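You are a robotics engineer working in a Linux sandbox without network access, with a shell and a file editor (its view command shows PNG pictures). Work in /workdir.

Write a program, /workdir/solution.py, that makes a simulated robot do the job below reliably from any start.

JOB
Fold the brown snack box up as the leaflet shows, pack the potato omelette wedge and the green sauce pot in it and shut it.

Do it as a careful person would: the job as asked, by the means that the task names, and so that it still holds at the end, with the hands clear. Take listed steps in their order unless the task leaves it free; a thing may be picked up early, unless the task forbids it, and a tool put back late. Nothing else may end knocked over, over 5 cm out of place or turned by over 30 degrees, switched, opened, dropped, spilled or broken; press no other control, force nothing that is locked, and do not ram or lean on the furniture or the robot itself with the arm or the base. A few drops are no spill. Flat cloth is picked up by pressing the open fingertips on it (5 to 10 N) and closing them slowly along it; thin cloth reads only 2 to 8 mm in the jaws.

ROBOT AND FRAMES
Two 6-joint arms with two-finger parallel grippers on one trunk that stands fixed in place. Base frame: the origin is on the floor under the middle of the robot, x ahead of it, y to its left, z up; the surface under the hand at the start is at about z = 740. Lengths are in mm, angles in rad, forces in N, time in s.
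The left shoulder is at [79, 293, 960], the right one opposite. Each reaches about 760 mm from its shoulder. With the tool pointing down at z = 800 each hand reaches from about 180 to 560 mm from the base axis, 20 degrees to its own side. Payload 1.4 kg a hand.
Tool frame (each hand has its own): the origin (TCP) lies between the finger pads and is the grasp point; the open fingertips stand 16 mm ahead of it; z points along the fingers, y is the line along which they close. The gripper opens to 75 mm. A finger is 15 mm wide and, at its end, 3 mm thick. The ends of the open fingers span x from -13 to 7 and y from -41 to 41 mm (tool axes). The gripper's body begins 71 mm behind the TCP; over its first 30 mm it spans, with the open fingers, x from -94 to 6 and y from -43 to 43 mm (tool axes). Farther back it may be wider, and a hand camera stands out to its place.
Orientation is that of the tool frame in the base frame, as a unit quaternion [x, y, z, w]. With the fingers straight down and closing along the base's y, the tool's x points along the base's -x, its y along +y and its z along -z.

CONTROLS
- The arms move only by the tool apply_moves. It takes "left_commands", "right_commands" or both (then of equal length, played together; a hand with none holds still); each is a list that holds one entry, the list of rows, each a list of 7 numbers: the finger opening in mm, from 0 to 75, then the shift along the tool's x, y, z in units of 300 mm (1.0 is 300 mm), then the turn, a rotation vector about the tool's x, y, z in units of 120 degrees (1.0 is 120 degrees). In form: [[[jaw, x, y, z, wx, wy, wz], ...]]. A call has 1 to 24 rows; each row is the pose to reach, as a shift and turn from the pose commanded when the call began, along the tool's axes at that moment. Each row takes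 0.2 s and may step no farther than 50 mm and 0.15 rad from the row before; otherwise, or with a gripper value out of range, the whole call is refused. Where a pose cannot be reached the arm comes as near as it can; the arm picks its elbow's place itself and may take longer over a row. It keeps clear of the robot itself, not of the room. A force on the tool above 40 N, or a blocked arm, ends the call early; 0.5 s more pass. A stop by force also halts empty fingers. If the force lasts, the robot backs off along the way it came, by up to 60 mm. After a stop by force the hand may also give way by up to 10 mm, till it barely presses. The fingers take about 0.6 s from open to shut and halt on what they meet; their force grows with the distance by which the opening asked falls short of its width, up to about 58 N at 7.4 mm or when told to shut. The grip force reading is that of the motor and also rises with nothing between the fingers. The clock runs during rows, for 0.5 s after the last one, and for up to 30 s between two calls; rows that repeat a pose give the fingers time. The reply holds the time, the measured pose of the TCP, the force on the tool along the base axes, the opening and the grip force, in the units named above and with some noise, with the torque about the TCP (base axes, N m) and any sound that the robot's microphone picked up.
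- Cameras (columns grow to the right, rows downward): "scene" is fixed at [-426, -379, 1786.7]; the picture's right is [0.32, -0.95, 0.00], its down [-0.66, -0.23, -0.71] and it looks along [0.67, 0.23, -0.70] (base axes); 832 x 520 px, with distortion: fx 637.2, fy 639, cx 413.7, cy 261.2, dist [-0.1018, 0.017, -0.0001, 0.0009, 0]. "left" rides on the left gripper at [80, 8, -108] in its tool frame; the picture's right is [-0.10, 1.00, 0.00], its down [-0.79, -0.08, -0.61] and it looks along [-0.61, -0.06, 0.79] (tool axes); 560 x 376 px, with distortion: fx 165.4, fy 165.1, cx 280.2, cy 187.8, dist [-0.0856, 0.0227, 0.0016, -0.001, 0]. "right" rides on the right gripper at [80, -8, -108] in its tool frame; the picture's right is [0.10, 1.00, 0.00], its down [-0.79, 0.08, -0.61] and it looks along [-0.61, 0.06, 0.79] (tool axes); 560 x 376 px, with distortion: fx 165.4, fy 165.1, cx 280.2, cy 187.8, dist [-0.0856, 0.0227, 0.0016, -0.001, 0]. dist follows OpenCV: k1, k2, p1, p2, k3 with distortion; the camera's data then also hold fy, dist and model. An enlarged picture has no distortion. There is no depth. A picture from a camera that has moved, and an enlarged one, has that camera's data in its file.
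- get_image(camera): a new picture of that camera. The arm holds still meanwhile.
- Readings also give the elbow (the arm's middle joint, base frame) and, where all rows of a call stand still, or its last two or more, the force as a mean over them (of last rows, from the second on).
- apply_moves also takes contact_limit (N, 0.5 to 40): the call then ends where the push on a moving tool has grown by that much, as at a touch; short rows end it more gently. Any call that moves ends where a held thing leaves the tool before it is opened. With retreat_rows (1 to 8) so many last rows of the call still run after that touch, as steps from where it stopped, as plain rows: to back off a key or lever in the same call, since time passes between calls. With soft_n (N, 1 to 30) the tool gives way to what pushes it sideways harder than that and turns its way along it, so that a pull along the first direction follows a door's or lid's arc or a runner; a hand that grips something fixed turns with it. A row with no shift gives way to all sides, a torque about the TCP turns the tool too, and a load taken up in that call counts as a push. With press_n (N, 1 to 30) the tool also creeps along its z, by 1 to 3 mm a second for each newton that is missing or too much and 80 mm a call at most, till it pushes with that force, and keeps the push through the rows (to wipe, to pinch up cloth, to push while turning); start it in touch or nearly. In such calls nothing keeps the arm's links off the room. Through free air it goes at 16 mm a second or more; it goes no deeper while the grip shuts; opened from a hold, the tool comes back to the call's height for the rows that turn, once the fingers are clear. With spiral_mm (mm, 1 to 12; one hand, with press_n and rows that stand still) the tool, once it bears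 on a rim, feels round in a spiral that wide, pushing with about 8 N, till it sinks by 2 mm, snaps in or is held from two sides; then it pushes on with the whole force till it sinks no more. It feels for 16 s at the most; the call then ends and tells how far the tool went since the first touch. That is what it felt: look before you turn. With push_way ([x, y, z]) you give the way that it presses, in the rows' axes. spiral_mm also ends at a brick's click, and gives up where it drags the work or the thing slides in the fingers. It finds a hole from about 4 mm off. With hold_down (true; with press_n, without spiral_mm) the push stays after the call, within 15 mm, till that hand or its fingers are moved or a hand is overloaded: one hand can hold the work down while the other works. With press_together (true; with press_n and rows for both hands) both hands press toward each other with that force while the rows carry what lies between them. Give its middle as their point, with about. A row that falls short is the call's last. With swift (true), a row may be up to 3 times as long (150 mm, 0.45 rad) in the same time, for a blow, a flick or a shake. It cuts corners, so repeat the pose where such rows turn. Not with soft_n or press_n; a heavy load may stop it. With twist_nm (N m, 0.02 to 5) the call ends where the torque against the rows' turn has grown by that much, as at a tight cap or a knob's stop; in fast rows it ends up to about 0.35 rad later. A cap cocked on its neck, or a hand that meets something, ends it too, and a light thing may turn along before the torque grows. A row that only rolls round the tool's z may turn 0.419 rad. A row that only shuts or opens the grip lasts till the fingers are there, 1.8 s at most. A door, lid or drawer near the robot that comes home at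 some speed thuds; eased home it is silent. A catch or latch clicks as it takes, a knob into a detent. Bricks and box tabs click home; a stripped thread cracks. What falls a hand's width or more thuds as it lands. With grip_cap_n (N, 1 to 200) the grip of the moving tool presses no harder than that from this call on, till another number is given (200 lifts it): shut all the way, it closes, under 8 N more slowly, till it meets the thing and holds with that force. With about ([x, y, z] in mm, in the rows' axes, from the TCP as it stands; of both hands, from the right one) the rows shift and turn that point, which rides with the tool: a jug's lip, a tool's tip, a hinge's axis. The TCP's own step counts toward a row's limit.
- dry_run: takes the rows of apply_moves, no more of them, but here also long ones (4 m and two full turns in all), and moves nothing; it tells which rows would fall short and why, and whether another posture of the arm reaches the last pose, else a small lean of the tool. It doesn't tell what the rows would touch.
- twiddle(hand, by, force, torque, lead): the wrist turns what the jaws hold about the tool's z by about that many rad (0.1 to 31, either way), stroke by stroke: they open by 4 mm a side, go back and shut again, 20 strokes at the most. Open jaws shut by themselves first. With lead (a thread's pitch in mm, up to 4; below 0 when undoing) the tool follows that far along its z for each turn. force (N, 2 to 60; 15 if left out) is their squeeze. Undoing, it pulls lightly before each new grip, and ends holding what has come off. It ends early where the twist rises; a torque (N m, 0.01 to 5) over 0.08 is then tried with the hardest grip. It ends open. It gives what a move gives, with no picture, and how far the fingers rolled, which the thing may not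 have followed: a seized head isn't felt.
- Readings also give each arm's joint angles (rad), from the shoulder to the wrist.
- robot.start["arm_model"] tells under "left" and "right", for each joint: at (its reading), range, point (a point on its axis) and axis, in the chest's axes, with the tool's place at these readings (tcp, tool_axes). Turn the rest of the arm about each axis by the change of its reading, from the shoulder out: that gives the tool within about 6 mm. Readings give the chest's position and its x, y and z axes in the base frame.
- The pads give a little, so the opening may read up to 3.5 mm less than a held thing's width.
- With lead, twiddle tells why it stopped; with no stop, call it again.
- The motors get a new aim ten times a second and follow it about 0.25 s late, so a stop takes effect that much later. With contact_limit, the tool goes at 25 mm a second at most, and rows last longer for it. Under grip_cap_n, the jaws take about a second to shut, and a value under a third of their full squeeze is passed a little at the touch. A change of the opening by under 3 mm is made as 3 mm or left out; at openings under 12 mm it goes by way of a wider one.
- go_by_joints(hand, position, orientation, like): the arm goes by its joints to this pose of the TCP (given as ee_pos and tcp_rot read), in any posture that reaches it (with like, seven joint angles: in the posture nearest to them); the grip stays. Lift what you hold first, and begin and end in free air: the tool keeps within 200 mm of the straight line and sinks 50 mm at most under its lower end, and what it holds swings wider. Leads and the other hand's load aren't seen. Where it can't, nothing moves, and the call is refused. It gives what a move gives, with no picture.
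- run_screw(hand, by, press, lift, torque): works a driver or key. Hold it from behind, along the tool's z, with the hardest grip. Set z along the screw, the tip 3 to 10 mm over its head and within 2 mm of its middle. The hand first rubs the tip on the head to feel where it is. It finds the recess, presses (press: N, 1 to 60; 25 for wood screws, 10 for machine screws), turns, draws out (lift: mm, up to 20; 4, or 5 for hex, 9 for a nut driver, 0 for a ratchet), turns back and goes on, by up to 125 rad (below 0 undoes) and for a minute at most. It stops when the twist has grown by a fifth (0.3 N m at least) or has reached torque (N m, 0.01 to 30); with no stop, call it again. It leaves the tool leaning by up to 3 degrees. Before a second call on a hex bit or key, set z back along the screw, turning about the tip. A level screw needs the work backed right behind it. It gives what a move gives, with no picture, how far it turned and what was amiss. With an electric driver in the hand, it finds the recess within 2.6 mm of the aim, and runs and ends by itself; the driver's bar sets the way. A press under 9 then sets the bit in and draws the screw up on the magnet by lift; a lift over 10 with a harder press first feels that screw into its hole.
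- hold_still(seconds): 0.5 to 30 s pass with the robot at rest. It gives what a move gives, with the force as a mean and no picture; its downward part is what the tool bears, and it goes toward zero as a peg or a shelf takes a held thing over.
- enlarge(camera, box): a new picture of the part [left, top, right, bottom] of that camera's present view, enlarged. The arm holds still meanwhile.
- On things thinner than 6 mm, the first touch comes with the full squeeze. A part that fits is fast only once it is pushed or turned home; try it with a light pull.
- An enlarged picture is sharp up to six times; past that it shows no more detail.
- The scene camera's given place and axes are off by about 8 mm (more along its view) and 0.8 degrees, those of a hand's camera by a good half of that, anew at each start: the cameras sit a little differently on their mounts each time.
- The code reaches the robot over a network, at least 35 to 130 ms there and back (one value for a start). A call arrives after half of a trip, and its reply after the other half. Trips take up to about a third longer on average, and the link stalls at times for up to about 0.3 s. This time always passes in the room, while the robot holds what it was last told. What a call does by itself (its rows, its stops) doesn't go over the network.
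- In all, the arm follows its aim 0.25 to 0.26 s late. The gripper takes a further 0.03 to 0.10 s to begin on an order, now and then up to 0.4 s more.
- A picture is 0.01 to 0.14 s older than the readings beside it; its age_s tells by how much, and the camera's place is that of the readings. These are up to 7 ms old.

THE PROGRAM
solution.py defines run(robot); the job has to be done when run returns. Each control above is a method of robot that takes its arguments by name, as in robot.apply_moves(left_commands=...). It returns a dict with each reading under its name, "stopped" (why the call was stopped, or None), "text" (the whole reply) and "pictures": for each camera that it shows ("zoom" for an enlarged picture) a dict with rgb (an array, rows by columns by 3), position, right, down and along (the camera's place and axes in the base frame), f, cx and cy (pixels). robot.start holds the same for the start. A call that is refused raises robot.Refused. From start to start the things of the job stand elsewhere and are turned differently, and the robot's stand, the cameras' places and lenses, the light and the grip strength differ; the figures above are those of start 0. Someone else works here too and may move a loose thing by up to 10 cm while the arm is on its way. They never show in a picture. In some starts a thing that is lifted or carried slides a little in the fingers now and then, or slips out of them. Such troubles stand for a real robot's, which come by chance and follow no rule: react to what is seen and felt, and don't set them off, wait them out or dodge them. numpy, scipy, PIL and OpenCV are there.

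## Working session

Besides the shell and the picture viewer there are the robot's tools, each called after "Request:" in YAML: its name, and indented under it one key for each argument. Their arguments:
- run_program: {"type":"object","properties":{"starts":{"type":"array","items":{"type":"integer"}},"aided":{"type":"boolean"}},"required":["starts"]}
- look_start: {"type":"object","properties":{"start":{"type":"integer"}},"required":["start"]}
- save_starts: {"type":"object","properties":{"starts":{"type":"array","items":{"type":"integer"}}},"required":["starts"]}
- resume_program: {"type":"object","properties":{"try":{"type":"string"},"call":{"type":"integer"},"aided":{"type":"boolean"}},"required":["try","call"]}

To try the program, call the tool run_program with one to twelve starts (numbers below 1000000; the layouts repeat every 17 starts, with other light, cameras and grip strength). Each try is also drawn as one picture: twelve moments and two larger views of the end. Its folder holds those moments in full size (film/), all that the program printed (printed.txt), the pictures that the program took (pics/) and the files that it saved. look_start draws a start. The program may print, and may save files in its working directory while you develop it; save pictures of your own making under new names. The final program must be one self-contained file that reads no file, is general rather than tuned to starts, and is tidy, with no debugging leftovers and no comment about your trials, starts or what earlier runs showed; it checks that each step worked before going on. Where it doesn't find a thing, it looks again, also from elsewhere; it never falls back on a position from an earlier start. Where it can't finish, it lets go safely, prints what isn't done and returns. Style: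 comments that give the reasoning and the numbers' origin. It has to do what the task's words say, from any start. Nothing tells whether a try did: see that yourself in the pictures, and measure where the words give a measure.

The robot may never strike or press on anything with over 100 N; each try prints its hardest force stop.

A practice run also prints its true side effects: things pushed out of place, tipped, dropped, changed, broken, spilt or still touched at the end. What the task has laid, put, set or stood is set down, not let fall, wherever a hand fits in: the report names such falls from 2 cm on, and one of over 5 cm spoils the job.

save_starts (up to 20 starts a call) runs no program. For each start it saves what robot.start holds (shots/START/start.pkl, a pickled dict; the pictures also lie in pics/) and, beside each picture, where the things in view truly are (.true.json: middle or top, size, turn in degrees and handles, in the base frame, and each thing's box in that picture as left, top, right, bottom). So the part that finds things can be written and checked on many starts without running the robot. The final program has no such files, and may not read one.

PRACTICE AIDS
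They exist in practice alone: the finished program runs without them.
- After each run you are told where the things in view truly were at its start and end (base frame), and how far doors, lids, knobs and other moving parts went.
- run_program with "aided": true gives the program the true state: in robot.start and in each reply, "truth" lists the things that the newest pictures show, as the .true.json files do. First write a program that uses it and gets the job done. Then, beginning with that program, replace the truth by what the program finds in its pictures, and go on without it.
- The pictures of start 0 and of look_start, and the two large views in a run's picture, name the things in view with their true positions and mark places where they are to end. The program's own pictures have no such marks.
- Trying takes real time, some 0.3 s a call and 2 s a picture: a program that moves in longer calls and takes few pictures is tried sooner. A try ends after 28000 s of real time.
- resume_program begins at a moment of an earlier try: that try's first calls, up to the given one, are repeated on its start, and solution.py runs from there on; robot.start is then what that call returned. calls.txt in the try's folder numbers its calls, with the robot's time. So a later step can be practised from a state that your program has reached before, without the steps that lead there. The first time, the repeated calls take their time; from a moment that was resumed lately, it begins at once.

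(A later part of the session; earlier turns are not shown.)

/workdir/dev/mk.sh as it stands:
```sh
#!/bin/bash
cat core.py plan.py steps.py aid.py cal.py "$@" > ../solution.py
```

View /workdir/v.png

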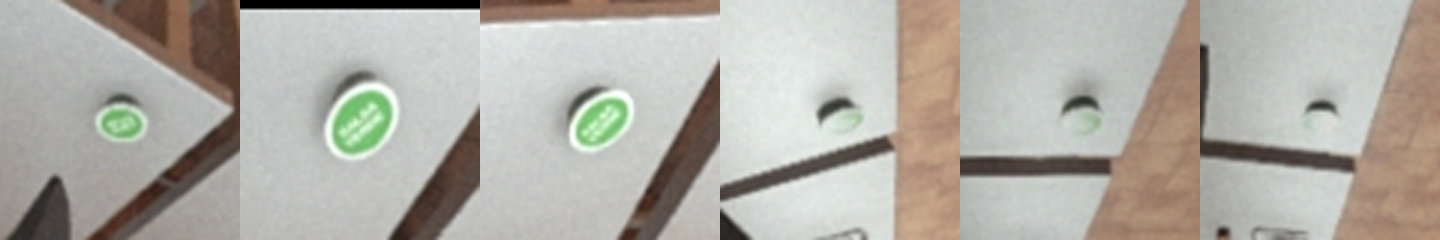

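```bash
cd /workdir/src; ls; wc -l *.py; cat mk.sh; awk 'length>120{print FILENAME": "FNR}' [a-g]_*.py
```

```text
a_geo.py
b_arm.py
c_room.py
d1.txt
d2.txt
d_eyes.py
data40.py
dry.py
e_strokes.py
ed.py
ev.py
ev2.py
ev3.py
f_hands.py
fit40.pkl
g_job.py
gr.py
lay40.pkl
ld.py
lf.py
lf2.py
lifts.py
mk.sh
p1.py
show40.py
sim.py
t.py
t2.py
t3.py
t4.py
t5.py
t6.py
t7.py
t8.py
v.py
vt.py
vw.py
x_aid.py
x_data.py
x_drag.py
x_fix.py
x_flap.py
x_pinch.py
x_shy.py
x_sweep.py
x_wedge.py
x_wedge2.py
x_wedge3.py
x_wedge4.py
x_wedge5.py
x_wedge6.py
   198 a_geo.py
   242 b_arm.py
   246 c_room.py
   435 d_eyes.py
    14 data40.py
    55 dry.py
   360 e_strokes.py
     9 ed.py
    11 ev.py
    19 ev2.py
     9 ev3.py
   458 f_hands.py
   461 g_job.py
    10 gr.py
    25 ld.py
    13 lf.py
    19 lf2.py
    11 lifts.py
     2 p1.py
     7 show40.py
    26 sim.py
    14 t.py
    20 t2.py
    11 t3.py
    12 t4.py
     7 t5.py
    26 t6.py
     9 t7.py
     7 t8.py
    13 v.py
    13 vt.py
    16 vw.py
    84 x_aid.py
    31 x_data.py
    21 x_drag.py
     3 x_fix.py
    16 x_flap.py
    21 x_pinch.py
    20 x_shy.py
    12 x_sweep.py
    11 x_wedge.py
    30 x_wedge2.py
    33 x_wedge3.py
    31 x_wedge4.py
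    36 x_wedge5.py
    38 x_wedge6.py
  3165 total
#!/bin/bash
# ./mk.sh            -> final program;  ./mk.sh "{'angles':1}" [extra.py] -> with dev hook
cd /workdir/src; cat a_geo.py b_arm.py c_room.py d_eyes.py e_strokes.py f_hands.py g_job.py > ../solution.py
if [ -n "$1" ]; then echo "CFG=$1" >> ../solution.py; cat x_aid.py $2 >> ../solution.py; fi
python -c "compile(open('../solution.py').read(),'s','exec')"
d_eyes.py: 396
077: all dents coincide with 'held thing left the tool' during closing (asked opening < measured). Asking -2.2 (made as -3) = no shortfall: 0/126 dents. -> staircase of such steps (feel_for).
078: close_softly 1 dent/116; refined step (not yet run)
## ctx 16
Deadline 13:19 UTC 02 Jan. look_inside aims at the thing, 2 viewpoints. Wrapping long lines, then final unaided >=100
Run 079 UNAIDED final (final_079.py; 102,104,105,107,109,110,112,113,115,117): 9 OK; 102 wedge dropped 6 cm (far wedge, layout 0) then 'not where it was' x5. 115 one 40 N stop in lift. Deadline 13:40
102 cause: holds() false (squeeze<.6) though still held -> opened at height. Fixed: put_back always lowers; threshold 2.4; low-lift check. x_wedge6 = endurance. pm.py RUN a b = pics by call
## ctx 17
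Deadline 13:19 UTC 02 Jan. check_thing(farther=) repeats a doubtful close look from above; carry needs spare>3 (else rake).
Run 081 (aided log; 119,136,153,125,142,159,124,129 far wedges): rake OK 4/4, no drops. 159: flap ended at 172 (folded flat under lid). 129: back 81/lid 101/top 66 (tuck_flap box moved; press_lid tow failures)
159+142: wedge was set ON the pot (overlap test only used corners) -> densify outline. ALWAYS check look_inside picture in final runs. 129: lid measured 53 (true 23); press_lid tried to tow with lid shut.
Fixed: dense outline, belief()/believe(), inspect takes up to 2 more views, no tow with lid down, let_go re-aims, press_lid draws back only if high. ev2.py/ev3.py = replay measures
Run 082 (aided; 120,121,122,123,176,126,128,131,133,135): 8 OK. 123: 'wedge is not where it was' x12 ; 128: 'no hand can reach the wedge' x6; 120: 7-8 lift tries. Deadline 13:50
```

```bash
cd /workdir/src; cat g_job.py
```

```text
# ------------------------------------------------------------------ the job

# Card springs back by some 60 degrees, so each fold goes far past square and is held there for a while:
# the place along the crease, the angle, the seconds, and where the other hand may pin the blank.
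BESIDE_WALLS = [(x, y) for x in (0, -25, 25) for y in (95, -100, -150)]
FOLDS = {
    'wall+': (-15, 159, 7, BESIDE_WALLS),
    'wall-': (15, 159, 7, BESIDE_WALLS),
    'flap': (0, 171, 10, [(x, y) for x in (0, -25, 25) for y in (-100, -140, -165)]),
}
RANGES = {'wall+': (0, 110), 'wall-': (0, 110), 'front': (0, 100), 'inner': (0, 130), 'back': (0, 94),
          'lid': (-40, 96), 'ear+': (-40, 104), 'ear-': (-40, 104), 'flap': (0, 108)}
LID_RANGES = {'back': (40, 94), 'lid': (-44, 70), 'flap': (66, 108)}
ALWAYS = slice(None)


class Job(Hands):
    """The leaflet's steps."""

    def __init__(self, robot):
        super().__init__(robot)
        self.tries = collections.Counter()
        self.missed, self.extra_tilt = [], collections.Counter()  # the pinches that have slipped, and what they taught
        self.walls = ['wall+', 'wall-']
        self.prepared = self.set_back = False

    def prepare(self):
        # Straight up first, the arm that stands farther inward last, so that neither sweeps over the table.
        for arm in sorted(self.arms, key=lambda arm: -arm.side * arm.aim[1, 3]):
            self.travel(arm, self.raised(arm, arm.q[0]), 75)
            self.go_home(arm)
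        self.survey()
        self.find_blank(self.overview)
        agree, sought = np.sum([self.fit(view, (22, 14, 8, 4, 3)) for view in self.overview], 0)
        if agree < .6 * sought:
            self.box = None
            raise Setback('the flat box is not to be seen')
        self.find_surroundings()
        for arm in self.arms:
            self.calibrate(arm)
        self.find_surroundings()
        self.choose_first_wall()
        self.prepared = True

    def choose_first_wall(self):
        """Begin with the side wall that needs the least shifting of the blank; once up, it is the handle."""
        self.walls.sort(key=lambda wall: -self.placement(self.lifting(wall), content=True)[1])

    def find_surroundings(self):
        self.find_leaflet(self.overview)
        self.find_table_edge(self.overview)
        for name in WIDTH:
            self.find_thing(name, self.overview, (520, 100), 340)

    def folding(self, name, angles):
        """The demand of fold."""
        along, peak, _, spots = FOLDS[name]
        states = [angles] + [{**angles, name: k} for k in (90, peak)]
        return [(folds(name, angles, along, peak), (holds(spots, states), ALWAYS))]

    def lifting(self, name):
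        """The demands of lift and of the fold that follows."""
        later = [self.folding(name, {**self.angles, name: 12})] if name in FOLDS else []
        return [(pinches(name, self.angles, self.missed),)], *later

    def lift(self, name):
        """Nothing gets under a flat panel. So pinch it between its edge and the card behind its crease, and tip it."""
        plan = self.arrange(*self.lifting(name))
        arm, (path,), (out, hinge) = plan.arm, plan.paths, crease_frame(name)[0].T[:2, :3]
        top = math.degrees(distance(path[1], path[3])[1])
        posture = arm.name, name, plan.tag[2]
        T = about(path[1][:3, 3], hinge * rad(self.extra_tilt[posture])) @ path[1]
        self.press(arm, [path[0], T], 75, 17)
        self.unsure = {name: (0, 28)}
        arm.jaw = 44
        self.move(arm, [(T, 44, -17 * UP)], hold=4, grip_cap_n=7)
        width = arm.opening
        T = shift(T, out * (out @ (self.tips_in_box(arm) - T[:3, 3])))
        pivot, rest = T[:3, 3] - out * width / 2, [4, 4, 4, 5, 6, 8, 10, *np.arange(top, 11, -3)[::-1], *[top] * 10]
        for tips, squeeze in ((range(1, 5), 7), (rest, 12)):
            self.move(arm, [(about(pivot, -hinge * rad(k)) @ T, 44, -20 * UP) for k in tips], grip_cap_n=squeeze)
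        held, T = arm.opening > 48, arm.aim
        arm.jaw = min(arm.opening + 7, 75)
        self.go(arm, [(T, arm.jaw, -8 * UP), (T, arm.jaw, -3 * UP), T, shift(T, 6 * UP), shift(T, 50 * UP)],
                hold=0, grip_cap_n=200)
        if not held:
            # The tilt shares the push between the fingers: too little and the outer one rides over the edge,
            # too much and the inner one slides across the crease.
            self.extra_tilt[posture] += .5 * (width > 64) - .7 * (width < 57)
            self.missed.append(plan.tag)
        self.expect(**{name: 12})
        self.inspect(self.unsure, 1)

    def sweep(self, arm, path, way, pushes):
        """Lead the shut fingertips in from outside and along a way of (pose, way out of the panel)."""
        first, out = way[0]
        self.approach(arm, path[0], 0)
        self.move(arm, [shift(first, 12 * out + 6 * UP), shift(first, 12 * out), first], step=10, hold=0)
        # A crease resists most at the end; more push than it takes would make the fingertips run ahead.
        pushes = pushes[0] + (pushes[1] - pushes[0]) * np.linspace(0, 1, len(way)) ** 2
        self.move(arm, [(T, 0, -push * out) for (T, out), push in zip(way, pushes)])

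    def fold(self, name):
        along, peak, seconds, _ = FOLDS[name]
        plan = self.arrange(self.folding(name, self.angles))
        arm, mate, (path, hold) = plan.arm, self.other(plan.arm), plan.paths
        self.go_home(arm)
        self.press(mate, hold, 50, 16)
        stages = [self.angles[name], *np.arange(peak, self.angles[name] + 3, -7)[::-1]]
        way = [fold_pose(name, {**self.angles, name: k}, along, path[0][:3, :3]) for k in stages]
        ear = name.replace('wall', 'ear')
        self.unsure = {name: RANGES[name]} | ({} if name == 'flap' else {ear: (-60, 20)})
        self.sweep(arm, path, way, (1, 4))
        self.wait(min(30, seconds * self.tries['fold', name]))
        self.move(arm, [T for (T, _), k in zip(way, stages) if k > 65][::-2], hold=0)
        self.expect(**{**dict.fromkeys(self.unsure, -20), name: 95})
        self.withdraw(arm)
        self.let_up(mate)
        self.inspect(self.unsure)

    def fold_ear(self, name, peak=150):
        """The other hand holds the side wall just short of upright: beyond that the ear would catch on the floor."""
        wall, side = name.replace('ear', 'wall'), 1 if name == 'ear+' else -1
        upright = {**self.angles, wall: 88}
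        plan = self.arrange([(ear_pushes(name, upright, peak), (wall_grips(wall, upright), ALWAYS))])
        arm, mate, (path, (over, grip)) = plan.arm, self.other(plan.arm), plan.paths
        slant = side * cosd(self.angles[wall]) * X_WAY
        self.go_home(arm)
        self.approach(mate, shift(over, 50 * slant), 40)
        self.move(mate, [shift(grip, 20 * UP + 30 * slant), shift(grip, 4 * UP)], hold=0)
        self.move(mate, [(shift(grip, 4 * UP), 10), (grip, 3), (grip, 0, -4 * UP), (grip, 0, -10 * UP)], hold=3)
        self.expect(**{wall: 88})
        stages = [self.angles[name], *np.arange(peak, self.angles[name] + 3, -10)[::-1]]
        way = [ear_pose(name, {**upright, name: k}, path[0][:3, :3])[::2] for k in stages]
        self.unsure = {wall: (70, 110), name: RANGES[name]}
        self.sweep(arm, path, way, (1.5, 1.5))
        self.wait(min(30, 8 * self.tries['fold_ear', name]))
        self.move(arm, [T for (T, _), k in zip(way, stages) if k > 60][::-2], hold=0)
        self.expect(**{name: 90})
        self.withdraw(arm)
        self.go_home(arm)
        self.expect(**{wall: 90})
        self.let_go(mate)
        self.inspect(self.unsure)

    def fold_front(self):
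        """Front wall up and inner wall over in one stroke; then a press on the ridge sets the tabs in their slots."""
        pins = holds([(x, y) for x in (0, -25, 25) for y in (-25, -45)], [self.angles] * 2)
        plan = self.arrange([(front_strokes(self.angles, -35 * side), (pins, slice(1, None)),
                              (ridge_presses(self.angles, 64 * side), slice(-1, None))) for side in (1, -1)])
        arm, mate, (path, hold, ridge) = plan.arm, self.other(plan.arm), plan.paths
        self.go_home(arm)
        self.press(mate, hold, 50, 18)
        entry, way = front_path(self.angles, *plan.tag)
        self.approach(arm, entry[0], way[0][1])
        self.unsure = {'front': (0, 100), 'inner': (0, 130)}
        self.move(arm, [*entry[1:], way[0][0]], step=10, hold=0)
        for part in (way[:10], way[10:20], way[20:]):
            self.move(arm, [(T, jaw, -out) for T, jaw, out, _ in part], step=12, twist=.07, hold=0)
        self.heard = ''
        self.move(arm, [(path[-1], 12)])
        self.move(arm, [(path[-1], 0)], hold=6, grip_cap_n=25)
        if not 2.5 < arm.opening < 12:
            raise Setback('the front wall is not between the fingers')
        self.expect(front=90, top=54, inner=126, **{'ear+': 90, 'ear-': 90})
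        self.let_up(mate)
        for offset in (0, 1.5, -1.5, 3):
            if self.heard.count('click') < 2:
                self.press_ridge(mate, arm, shift(ridge, offset * Y_WAY))
        self.go_home(mate)
        # Unless the tabs hold it, the front wall springs back to about 52 degrees.
        clicked = 'click' in self.heard
        self.expect(**{'top': 88, 'inner': 92} if clicked else {'front': 52, 'top': 34, 'inner': 76})
        self.let_go(arm, 40 if clicked else 75)
        self.inspect({'front': (20, 100)} if clicked else self.unsure)
        self.latched = bool(self.angles['front'] > 80 and clicked)
        if self.latched:
            self.expect(**dict.fromkeys(('wall+', 'wall-', 'front'), 90))

    def press_ridge(self, arm, holder, path):
        """The tabs snap in at about 24 N, provided that the other hand's grip lets the inner wall slide."""
        self.approach(arm, path[0], 0)
        T, across = path[1], path[1, 1, 3]
        self.move(arm, [shift(T, 8 * UP), shift(T, 3 * UP), T])
        self.go(holder, [(holder.aim, 0)], hold=4, grip_cap_n=4)
        # Should the fingertips slip off and strike the box's floor, the grip still holds and the press can be repeated.
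        with contextlib.suppress(Setback):
            for force in range(4, 37, 4):
                self.move(arm, [(T, 0, -force * UP)], hold=3)
                # The ridge gives way inward; the readings follow that, and the arm's bending, by 1 mm for every 8 N.
                _, y, z = self.tips_in_box(arm)
                lag = across - 1 - force / 8 - y
                if self.heard.count('click') >= 2 or z < 46 or lag > 4:
                    break
                T = shift(T, np.clip(.6 * lag, -2, 2) * Y_WAY)
            self.move(arm, [(T, 0, -force / 2 * UP), T], hold=0)
        self.go(holder, [(holder.aim, 0)], hold=4, grip_cap_n=25)
        self.go(arm, [shift(arm.aim, 45 * UP)])

    def raise_lid(self):
        """The creases of back wall and lid stay where they are put, so this goes on from wherever they are."""
        steps, states = [], [self.angles]
        for below, back, lid, strokes, step in ((8, 14, 6, flap_lifts, self.lift_lid),
                                                (56, 58, 10, lid_raises, self.push_lid),
                                                (999, *OPEN.values(), lid_grips, self.stand_back_wall)):
            if slope(self.angles) < below:
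                steps.append((step, strokes, strokes(states[-1])))
                states.append({**self.angles, 'back': back, 'lid': lid})
        plan = self.arrange([(wall_handles('front', *states), *((strokes, slice(2, 3)) for *_, strokes in steps))],
                            *self.shutting(states[-1]))
        holder, arm = plan.arm, self.other(plan.arm)
        self.go_home(arm)
        self.grip_wall(holder, plan.paths[0])
        self.go(holder, [(holder.aim, 0, -6 * UP)])
        for step, strokes, _ in steps:
            step(arm, self.choose(arm, strokes(self.angles)))
        self.let_go(holder)
        self.inspect(self.unsure)

    def lift_lid(self, arm, path):
        self.approach(arm, path[0], 36)
        self.unsure = {**LID_RANGES, 'back': (0, 30), 'lid': (-10, 30)}
        self.move(arm, [path[1], (path[1], 0)], hold=6, grip_cap_n=15)
        self.move(arm, path[2:], step=15, hold=5)
        self.move(arm, [path[3], (path[3], 30), path[3], path[3] @ pose(-50 * UP)], hold=2, grip_cap_n=200)
        self.expect(back=14, lid=6)
        self.inspect(self.unsure, 2, arm)
        if slope(self.angles) < 8:
            raise Setback('the lid has not come off the table')

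    def push_lid(self, arm, path):
        self.approach(arm, shift(path[0], 60 * UP), 0)
        self.unsure = {**LID_RANGES, 'back': (0, 80), 'lid': (-10, 80)}
        self.move(arm, [path[0], shift(path[1], -25 * Y_WAY), *path[1:]], step=10, hold=3)
        self.move(arm, [shift(path[-1], [0, -50, 10])], step=15)
        self.expect(back=58, lid=10)
        self.inspect(self.unsure, 2, arm)
        if slope(self.angles) < 56:
            raise Setback('the lid has not come up')

    def stand_back_wall(self, arm, path):
        """The two creases take 3 to 7 N at the back wall's top; what is left of the push sets it on its stop."""
        holder = self.other(arm)
        self.approach(arm, path[0], 30)
        self.unsure = LID_RANGES
        self.move(arm, [path[1], (path[1], 0)], step=10, hold=5, grip_cap_n=30)
        way = [(T, 0, push * (Y_WAY - .45 * UP))
               for T, push in zip([*path[1:-1], *[path[-2]] * 4], (2, 3, 3, 4, 4, 5, 6, 7.5, 9))]
        back = [(holder.aim, 0, -self.box[:3, 1] * push[1] - 6 * UP) for *_, push in way]
        self.go_together({arm: self.in_base(way), holder: back}, step=4, twist=.04, hold=6)
        self.go_together({arm: [arm.aim] * 3, holder: [(holder.aim, 0, -6 * UP)] * 3}, hold=0)
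        self.expect(**OPEN)
        self.move(arm, [(path[-2], 30), *path[-2:]], step=12, grip_cap_n=200)

    def flap_edge(self):
        return apply(panel_frames(self.angles)['flap'], [0, -294.6, 0])

    def pack(self, name):
        """The pot goes into one half and the wedge into the other, clear of the strip that the flap will take."""
        if name not in self.things:
            self.seek(name)
        if self.in_box(name):
            return self.packed.add(name)
        places = np.array([pose([x, y, CARD], turn(z=yaw)) for x in (-41, -34, -27, 27, 34, 41) for y in (-15, -3, 9)
                           for yaw in range(0, 360, 30 if name == 'pot' else 15) if name == 'wedge' or abs(x) > 30])
        # The wedge's sides are so long that the pot would fit between its corners.
        outline = apply(places, np.linspace(FOOTPRINT[name], np.roll(FOOTPRINT[name], 1, 0), 8).reshape(-1, 3))
        room = np.minimum(72 - abs(outline[..., 0]), np.minimum(38 - outline[..., 1], outline[..., 1] + 52)).min(1)
        for other in self.packed:
            room = np.minimum(room, footprint_distance(other, inv(self.box) @ self.things[other], outline).min(1) - 8)
        if not self.carry(name, places[room > 0], -.5 * np.minimum(room[room > 0], 8)):
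            return self.park(name, [self.box])
        if self.look_inside(name) and self.in_box(name):
            self.packed.add(name)

    def in_box(self, name):
        return np.less(abs(apply(inv(self.box), self.things[name][:3, 3])[:2]), (70, 50)).all()

    def look_inside(self, name):
        """Find a thing that has been put into the box; from a second place if glare hides it from the first."""
        spot = apply(inv(self.box), self.things[name][:3, 3])
        for eye in np.array([[spot[0] / 2, 50, 230], [-spot[0], 10, 250]]):
            # In the picture the fingertips stand 33 degrees off the tool's axis; the thing must be well short of that.
            R = ANY[ANY @ [-sind(12), 0, cosd(12)] @ unit(spot - eye) > cosd(15)]
            T = np.concatenate([pose(eye + [x, 0, z] - R @ CAMERA[:3, 3], R) for x in (0, -25, 25) for z in (0, 40)])
            plan = self.best_plan(self.box, [(Strokes([T], 0, [self.angles]),)], effort=1)
            self.go_home(self.other(plan.arm))
            self.travel(plan.arm, self.box @ plan.paths[0][0], 0)
            views = [self.snap(plan.arm)]
            self.follow(views)
            if self.find_thing(name, views, self.box[:3, 3], 100, CARD) > FOUND:
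                return True
        return False

    def shutting(self, angles):
        """The demands of lower_lid and tuck_flap."""
        lowered = {**angles, 'back': 91, 'lid': 33}
        return ([(front_stops(angles, lowered), (corner_leads(angles), slice(1, 2)))],
                [(corner_pinches({**lowered, 'lid': 28}),)])

    def lower_lid(self):
        """The creases take 0.1 N m. Until the lid slopes enough to be pushed downward, that would slide the box."""
        plan = self.arrange(*self.shutting(self.angles))
        stopper, arm, (stop, path) = plan.arm, self.other(plan.arm), plan.paths
        self.go_home(arm)
        self.approach(stopper, stop[0], 0)
        self.move(stopper, [shift(stop[1], 15 * Y_WAY), stop[1]], step=10)
        self.approach(arm, path[0], 29)
        self.unsure = {**LID_RANGES, 'lid': (-44, 40)}
        # Bearing toward the back wall's middle turns neither crease and keeps the box from tipping forward.
        way = [(T, 29, 2.5 * unit([0, -62, 31] - T[:3, 3] * [0, 1, 1]) + .7 * Y_WAY) for T in path[1:-1]]
        self.move(arm, [path[1], way[0]], step=8, hold=2)
        self.move(arm, way, step=8, twist=.05, hold=3)
        self.expect(back=91, lid=25, flap=104)  # the lid trails the fingers, and the flap has been bent again
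        self.move(arm, path[-2:], step=15)
        self.move(stopper, [shift(stop[1], [0, 40, 20])], step=15)
        self.inspect(self.unsure)

    def tuck_flap(self):
        """Left to itself the flap would land on the front wall, so one hand keeps it bent in on the way down."""
        plan = self.arrange([(corner_pinches(self.angles),)])
        arm, (T, jaws, states) = plan.arm, corner_path(self.angles, *plan.tag)
        self.approach(arm, T[0], jaws[0])
        self.unsure, self.pressed_home = {'back': (83, 91), 'lid': (10, 95)}, False
        self.move(arm, [T[1], (T[2], jaws[2])], step=8, hold=5, grip_cap_n=200)
        # A push straight down turns the lid without sliding the box.
        self.move(arm, [(step, jaws[2], -1.5 * UP) for step in T[2:-2]], step=5, twist=.05, hold=4)
        self.move(arm, [(T[-2], jaws[-2])], step=5, hold=3)
        self.expect(lid=states[-1]['lid'] - 4)
        self.move(arm, T[-1:])
        self.inspect(self.unsure)

    def press_lid(self):
        """The lid sinks between the side walls. With the flap outside it would stay 10 degrees short of level."""
        plan = self.arrange([(lid_presses(self.angles),)])
        arm, (path,) = plan.arm, plan.paths
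        self.approach(arm, path[0], 0)
        self.unsure = {'back': (83, 91), 'lid': (50, 96)}
        self.move(arm, [shift(path[1], 10 * UP)], hold=0)
        self.move(arm, [path[1], *((T, 0, -1.5 * UP) for T in path[2:])], step=5, hold=3)
        # The flap only just fits, so the fingertips draw the lid along until the back wall is square; that takes 1.7 N.
        way = 62 * rad(90 - self.angles['back']) * (abs(90 - self.angles['back']) > 1.5)
        T = shift(path[-1], (self.tips_in_box(arm) - path[-1, :3, 3]) * [1, 1, 0] + way * Y_WAY)
        for force in (3, 5, 6):
            # Backward the wall has no stop, so it is drawn that way only while the lid does not sink.
            if self.tips_in_box(arm)[2] > T[2, 3] + 1.5 or way > 0 and force < 6:
                self.move(arm, [(T, 0, 1.7 * np.sign(way) * Y_WAY - force * UP)], hold=3)
        self.pressed_home = self.tips_in_box(arm)[2] < T[2, 3] + 6
        self.expect(back=91, lid=89)
        arm.aim = arm.tips()
        self.let_up(arm)
        self.inspect(self.unsure)

    def lift_or_fold(self, name):
        """At 7 degrees a panel's edge is 7 mm up, enough for a fingertip; if one has missed it, ask for more."""
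        return self.lift if self.angles[name] < (10 if self.tries['fold', name] else 7) else self.fold, name

    def next_step(self):
        """What the leaflet and the job call for, given what was last seen: a method and its arguments."""
        angles = self.angles
        if not self.prepared:
            return self.prepare,
        if not self.latched:
            for wall in self.walls:
                if angles[wall] < 90 - 2 * self.tries['fold', wall] and angles[wall.replace('wall', 'ear')] < 45:
                    return self.lift_or_fold(wall)
                # The inner wall's edge is eased off the table early: later the ears leave the hand no room to tip.
                if angles['front'] + angles['top'] + angles['inner'] < (7 if angles['ear+'] < 45 else 4):
                    return self.lift, 'inner'
            for ear in ('ear+', 'ear-'):
                if angles[ear] < 72:
                    return self.fold_ear, ear
            return self.fold_front,
        if len(self.packed) < len(WIDTH):
            if angles['flap'] < 85 and slope(angles) < 8:
                return self.lift_or_fold('flap')
            tries = self.tries['raise_lid',]
            if angles['back'] < 88 - 2 * tries or self.flap_edge()[1] > 4 * tries - 56:
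                return self.raise_lid,
        for name in WIDTH:
            if name not in self.packed:
                return self.pack, name
        # The lid counts as shut only if the fingertips have felt it level and the pictures show it so.
        level = 178.5 - min(self.tries['press_lid',], 4) if self.pressed_home else np.inf
        for step, reached in ((self.lower_lid, 108), (self.tuck_flap, 157), (self.press_lid, level)):
            if slope(angles) < reached:
                return step,

    def hands_off(self):
        """Get both hands clear without dropping anything."""
        if self.load:
            self.put_back()
        for arm in self.arms:
            if self.box is not None and arm.aim[2, 3] < TABLE + 190:
                # A front wall that has not latched spreads, and would wedge itself between half-open fingers.
                self.let_go(arm, min(75, arm.opening + (75 if 'front' in self.unsure and arm.opening > 2.5 else 16)))
        for arm in self.arms:
            self.go_home(arm)

    def recover(self):
        """After a setback, look at everything afresh."""
        self.hands_off()
        if self.prepared:
            self.survey()
            agree, sought = self.measure(self.overview, self.unsure) if self.unsure else self.follow(self.overview)
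            if agree < .7 * sought:
                self.find_box_anew()
            for name in set(WIDTH) - self.packed:
                self.find_thing(name, self.overview, (520, 100), 340)
            if self.unsure:
                self.inspect(self.unsure)
            self.latched = bool(self.latched and self.angles['front'] > 78)
        self.set_back = False

    def find_box_anew(self):
        """Search the whole table for the box, and try all the creases that are free to move."""
        ranges = {name: span for name, span in RANGES.items() if not self.latched or name in LID_RANGES}
        before, fits = self.belief(), []
        found, _ = match(self.overview, by_colour(like_card), box_pattern(self.angles), (400, -80), 320, 8,
                         range(0, 360, 5))
        for box in self.box, found:
            self.believe(before)
            self.box = box
            self.doubt(BOX_PART, [15, 15, 5])
            self.follow(self.overview)
            fits.append((*self.measure(self.overview, ranges), self.belief()))
        agree, sought, best = max(fits, key=lambda fit: fit[0])
        self.believe(best if agree > .5 * sought else before)
        if agree <= .5 * sought:
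            self.tries['recover',] += 6
            raise Setback('the box is not to be made out')

    def work(self):
        for step, *arguments in iter(lambda: (self.recover,) if self.set_back else self.next_step(), None):
            key = step.__name__, *arguments
            self.tries[key] += 1
            if self.tries[key] > (20 if self.set_back else 12 if step == self.lift else 7):
                return
            self.variety = 0 if step == self.lift else max(self.tries[key] - 2, 0)  # lift keeps its own account
            try:
                step(*arguments)
            except Setback as why:
                print(f"{' '.join(key)}: {why}")
                self.set_back = True

    def not_done(self):
        shut = self.latched and self.next_step() is None
        missing = [] if self.latched and self.angles['back'] > 80 else ['the box is not folded up']
        missing += [f'the {name} is not packed' for name in WIDTH if name not in self.packed]
        return missing + ([] if shut else ['the lid is not shut'])


def run(robot):
    job = Job(robot)
    job.work()
    for _ in range(3):
        with contextlib.suppress(Setback):
            job.hands_off()
            break
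    print('Not done: ' + ', '.join(job.not_done()) if job.not_done() else 'Done.')
```

```bash
cd /workdir/src; sed -n 290,435p d_eyes.py; cat t6.py t8.py
```

```text
        def camera(x):
            return small(x[49:]) @ inv(view.camera(x[own])) @ on_table(*x[BOX_PART])

        def points(x):
            return folded(panel_frames(dict(zip(CREASES, x[ANGLE_PART]))), panels, blank)

        def misses(to_camera, P):
            return ((view.pixels(apply(to_camera, P)) - seen) * normals).sum(1)

        for reach in reaches:
            angles = dict(zip(CREASES, x[ANGLE_PART]))
            panels, blank, pixels, normals = silhouette(view, view.camera() @ camera(x), angles)
            sought = len(panels)
            if sought < 8:
                return 0, sought
            offsets, found = find_edges(view, pixels, normals, reach)
            panels, blank, normals = panels[found], blank[found], normals[found]
            seen, to_camera, P = pixels[found] + offsets[found, None] * normals, camera(x), points(x)
            miss, J = misses(to_camera, P), np.zeros((len(P), len(x)))
            for k in np.r_[own, 36:55]:
                moved = x + 1e-5 * (np.arange(len(x)) == k)
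                changed = misses(to_camera, points(moved)) if k in ANGLE_PART else misses(camera(moved), P)
                J[:, k] = (changed - miss) / 1e-5
            step = np.zeros(len(x))
            for scale in reach / 2 / 1.5 ** np.arange(4) + .2:
                # An edge point is good to about 1 px; those far beyond the shrinking scale lose their say.
                weight = 1 / (1 + ((miss + J @ step) / scale) ** 2) ** 2
                information = J.T @ (J * weight[:, None]) + prior
                step = -np.linalg.solve(information, J.T @ (weight * miss) + prior @ (x - start))
            x += step
        self.set_state(x[:49])
        self.spread = np.linalg.inv(information)[:49, :49]
        return (abs(miss + J @ step) < 1.2).sum(), sought

    def telling(self, view, names):
        """The information (per square degree) that the silhouette in a view would give on these creases.

        The box's place in the picture counts as unknown to 2 mm, and ten neighbouring points as one.
        """
        panels, blank, pixels, normals = silhouette(view, self.box, self.angles)
        count, to_camera = len(names), inv(view.camera()) @ self.box
        if len(panels) < 8:
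            return np.zeros((count, count))
        frames = panel_frames(self.angles)
        P, above_it = (apply(to_camera, folded(frames, panels, blank + z * UP)) for z in (0, 1))
        # Edge-on, a panel shows only its dark flutes; and near points jump too far in the picture to be traced.
        use = view.within(pixels, 20) & (norm(P) > 165) & (abs(((above_it - P) * unit(P)).sum(1)) > .25)
        moved = [folded(panel_frames({**self.angles, name: self.angles[name] + 1}), panels, blank) for name in names]
        moved += [folded(frames, panels, blank) + way for way in np.eye(3)]
        J = ((view.pixels(apply(to_camera, moved)) - pixels) * normals).sum(-1)[:, use]
        spread = np.linalg.inv(J @ J.T / 10 + np.diag([1e-4] * count + [.25] * 3))
        return np.linalg.inv(spread[:count, :count])

    def find_blank(self, views):
        # Each camera has its own colour cast, so all colours are taken relative to the card's. The blank
        # covers about a fifth of the table in front of the robot and is the yellowest large thing there.
        for arm in self.arms:
            samples = [view.sample(table_grid((450, 0), 280, 8)) for view in views if view.arm is arm]
            colours = np.concatenate([colours[seen] for colours, seen in samples])
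            ranks = np.argsort(colours[:, 0])[int(.87 * len(colours)):int(.95 * len(colours))]
            arm.card = np.median(colours[ranks], 0)
        pattern = outline_pattern(list(OUTLINES.values()), 0, 0, 8)
        self.box, score = match(views, by_colour(like_card), pattern, (400, -80), 320, 8, range(0, 360, 5))
        return score

    def find_leaflet(self, views):
        """By its three rows of three drawings; w is the height along the leaning sheet."""
        drawings = np.add.outer((-135, 0, 133), (-16, -8, 0, 8, 16)).ravel()
        gaps = np.add.outer((-200, -68, 66, 198), (-6, 6)).ravel()
        pattern = [(u, .452 * w + dy, .892 * w, weight) for w in (50, 140, 222) for dy in (-5, 5)
                   for columns, weight in ((drawings, 1), (gaps, -1)) for u in columns]
        pattern = np.array(pattern + [(u, .452 * w, .892 * w, -1) for w in (7, 98, 275) for u in drawings])
        leaflet, score = match(views, by_colour(like_drawing), pattern, (620, -200), 420, 7, range(-200, 20, 3))
        self.leaflet = leaflet if score > FOUND else None
        return score

    def find_table_edge(self, views):
        """The straight line near the box with most of the red floor just before it and least just behind it."""
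        grid = table_grid(self.box[:3, 3], 360, 4)
        floor, best = np.maximum(agreement(views, by_colour(like_floor), grid), 0).ravel(), -1
        for angle in range(-70, 71):
            inward = np.array([cosd(angle), sind(angle)])
            depths = inward @ self.box[:2, 3] + np.arange(-400, 40, 4)
            counts, _ = np.histogram((grid[..., :2] @ inward).ravel(), depths, weights=floor)
            step = np.correlate(counts, [1] * 5 + [-1] * 5)
            if step.max() > best:
                best, self.edge = step.max(), (inward, depths[step.argmax() + 5])

    def wedge_gauge(self, test, view, points):
        """The wedge's top is told by its brightness. In shade it is as dark as its sides; there a point counts if both
        ends of the upright through it have the wedge's colour, unless the box is behind, whose shaded card has it too.
        """
        lit, seen = by_colour(like_lit_wedge)(view, points)
        shaded = np.min([by_colour(test)(view, points - z * UP)[0] for z in (0, HEIGHT['wedge'] - 3)], 0)
        eye, local = (inv(self.box) @ view.camera())[:3, 3], apply(inv(self.box), points).reshape(-1, 3)
        hits = panel_hits(panel_frames(self.angles), eye, local).min(0).reshape(lit.shape)
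        return np.where(np.isinf(hits), np.maximum(lit, shaded), lit), seen & (hits > 1)

    def find_thing(self, name, views, middle, reach, base=0):
        """Look for the pot by its green label or for the wedge; base is the height that it stands on."""
        gauge, yaws, size = {'pot': (by_colour(like_pot), [0], .8),
                             'wedge': (functools.partial(self.wedge_gauge, like_wedge), range(0, 360, 3), .95)}[name]
        cell = 4 if reach > 150 else 1.5
        pattern = outline_pattern([FOOTPRINT[name] * size], base + HEIGHT[name], 8, cell)
        place, score = match(views, gauge, pattern, middle, reach, cell, yaws)
        if name == 'wedge' and score < .5 and reach < 150:  # farther afield the leaflet's drawings would pass too
            pale = match(views, functools.partial(self.wedge_gauge, like_pale_wedge), pattern, middle, reach, cell, yaws)
            place, score = pale if pale[1] > score else (place, score)
        self.things.pop(name, None)
        if score > FOUND:
            self.things[name] = shift(place, base * UP)
        return score

    def follow(self, views, shifted=1):
        """Fit the box to new pictures; if its edges are not where they were, search around for it."""
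        views = sorted(views, key=lambda view: -len(silhouette(view, self.box, self.angles)[0]))
        self.doubt(BOX_PART, np.multiply([2, 2, .5], shifted))
        before = self.belief()
        agree, sought = np.sum([self.fit(view) for view in views], 0)
        if agree < .75 * sought:
            first = self.belief()
            self.believe(before)
            self.doubt(BOX_PART, [15, 15, 5])
            x, y, yaw = flat(self.box)
            yaws = yaw + np.arange(-40, 41, 5)
            self.box, _ = match(views, by_colour(like_card), box_pattern(self.angles), (x, y), 130, 8, yaws)
            second = np.sum([self.fit(view, (22, 14, 8, 4, 3)) for view in views], 0)
            if second[0] > max(1.15 * agree + 5, .5 * second[1]):
                return second
            # A fit that most edges gainsay would only spoil what is known of the arms.
            self.believe(first if agree > .35 * sought else before)
        return agree, sought

    def scan(self, views, ranges):
        """Try creases at all angles in their ranges, and keep those whose outline is best borne out."""
        def support(guess):
            total = 0
            for view in views:
                _, _, pixels, normals = silhouette(view, self.box, {**self.angles, **guess})
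                if len(pixels):
                    offsets, found = find_edges(view, pixels, normals, 5)
                    total += (found * 1.6 / (1 + (offsets / 3) ** 2) - .6).sum()
            return total - .02 * sum(abs(angle - self.angles[name]) for name, angle in guess.items())

        grid = itertools.product(*(np.arange(low, high + 1, 4.0) for low, high in ranges.values()))
        self.angles.update(max((dict(zip(ranges, angles)) for angles in grid), key=support))
from ld import *
import os
if os.environ.get('PATCH'): exec(open(os.environ['PATCH']).read())
# all single-view looks for the wedge: score, error against truth, colour of the top
rows=[]
for run in sorted(sum([glob.glob(f'/workdir/runs/{r}_*') for r in sys.argv[1:]],[])):
    run=run.split('/')[-1]
    try: armd,R=records(run)
    except Exception: continue
    k=0
    for r in R:
        if r.get('thing')=='wedge' and len(r['views'])==1 and r['T'] and r['args'][1]<=120:
            k+=1
            if k>5: break
            j,V=replay(armd,r); sc=j.find_thing('wedge',V,*r['args']); t=r['T'][0]
            P=j.things.get('wedge'); old=r['r']
            c=None
            P0=P if P is not None else on_table(*r['args'][0][:2],t['yaw'])
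            col,seen=V[0].sample(apply(P0,np.array([[[x,y,24.] for x in(-15,-5,5,15)] for y in(-5,0,5)]))); c=np.median((col-V[0].arm.card).reshape(-1,3),0)
            rows.append((run,r['n'],old,sc,None if P is None else flat(P),t['yaw'],c,r['args'][1]))
pickle.dump(rows,open(os.environ.get('OUT','/tmp/w0.pkl'),'wb'))
print(len(rows),'score pct',np.percentile([r[3] for r in rows],[0,5,10,25,50]).round(2))
for r in rows:
    dy=None if r[4] is None else (r[4][2]-r[5]+180)%360-180
    if r[3]<.55 or abs(dy)>7: print(r[0][:3],r[0][9:],r[1],'%.2f>%.2f'%(r[2],r[3]),dy and round(dy),r[6],r[7])
print('colour pct',np.percentile([r[6] for r in rows],[0,10,50,90],axis=0))
from ld import *
j=state('082_start123',127); P=j.things['pot']; ims=[]
for v in j.overview:
    c=v.pixels(apply(inv(v.camera()),P[:3,3][None]+25*UP))[0].astype(int); im=cv2.copyMakeBorder(v.rgb[...,::-1],40,40,40,40,0)
    x,y=np.clip(c,0,[559,375]); ims.append(cv2.resize(im[y:y+80,x:x+80],(240,240),interpolation=cv2.INTER_CUBIC))
    col,seen=v.sample(apply(P,np.array([[[x,y,25.] for x in(-15,0,15)] for y in(-15,0,15)]))); print(np.median((col-v.arm.card).reshape(-1,3),0),seen.mean(),round(j.find_thing('pot',[v],P[:3,3],60),2))
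cv2.imwrite('/workdir/v.png',np.hstack(ims))
```

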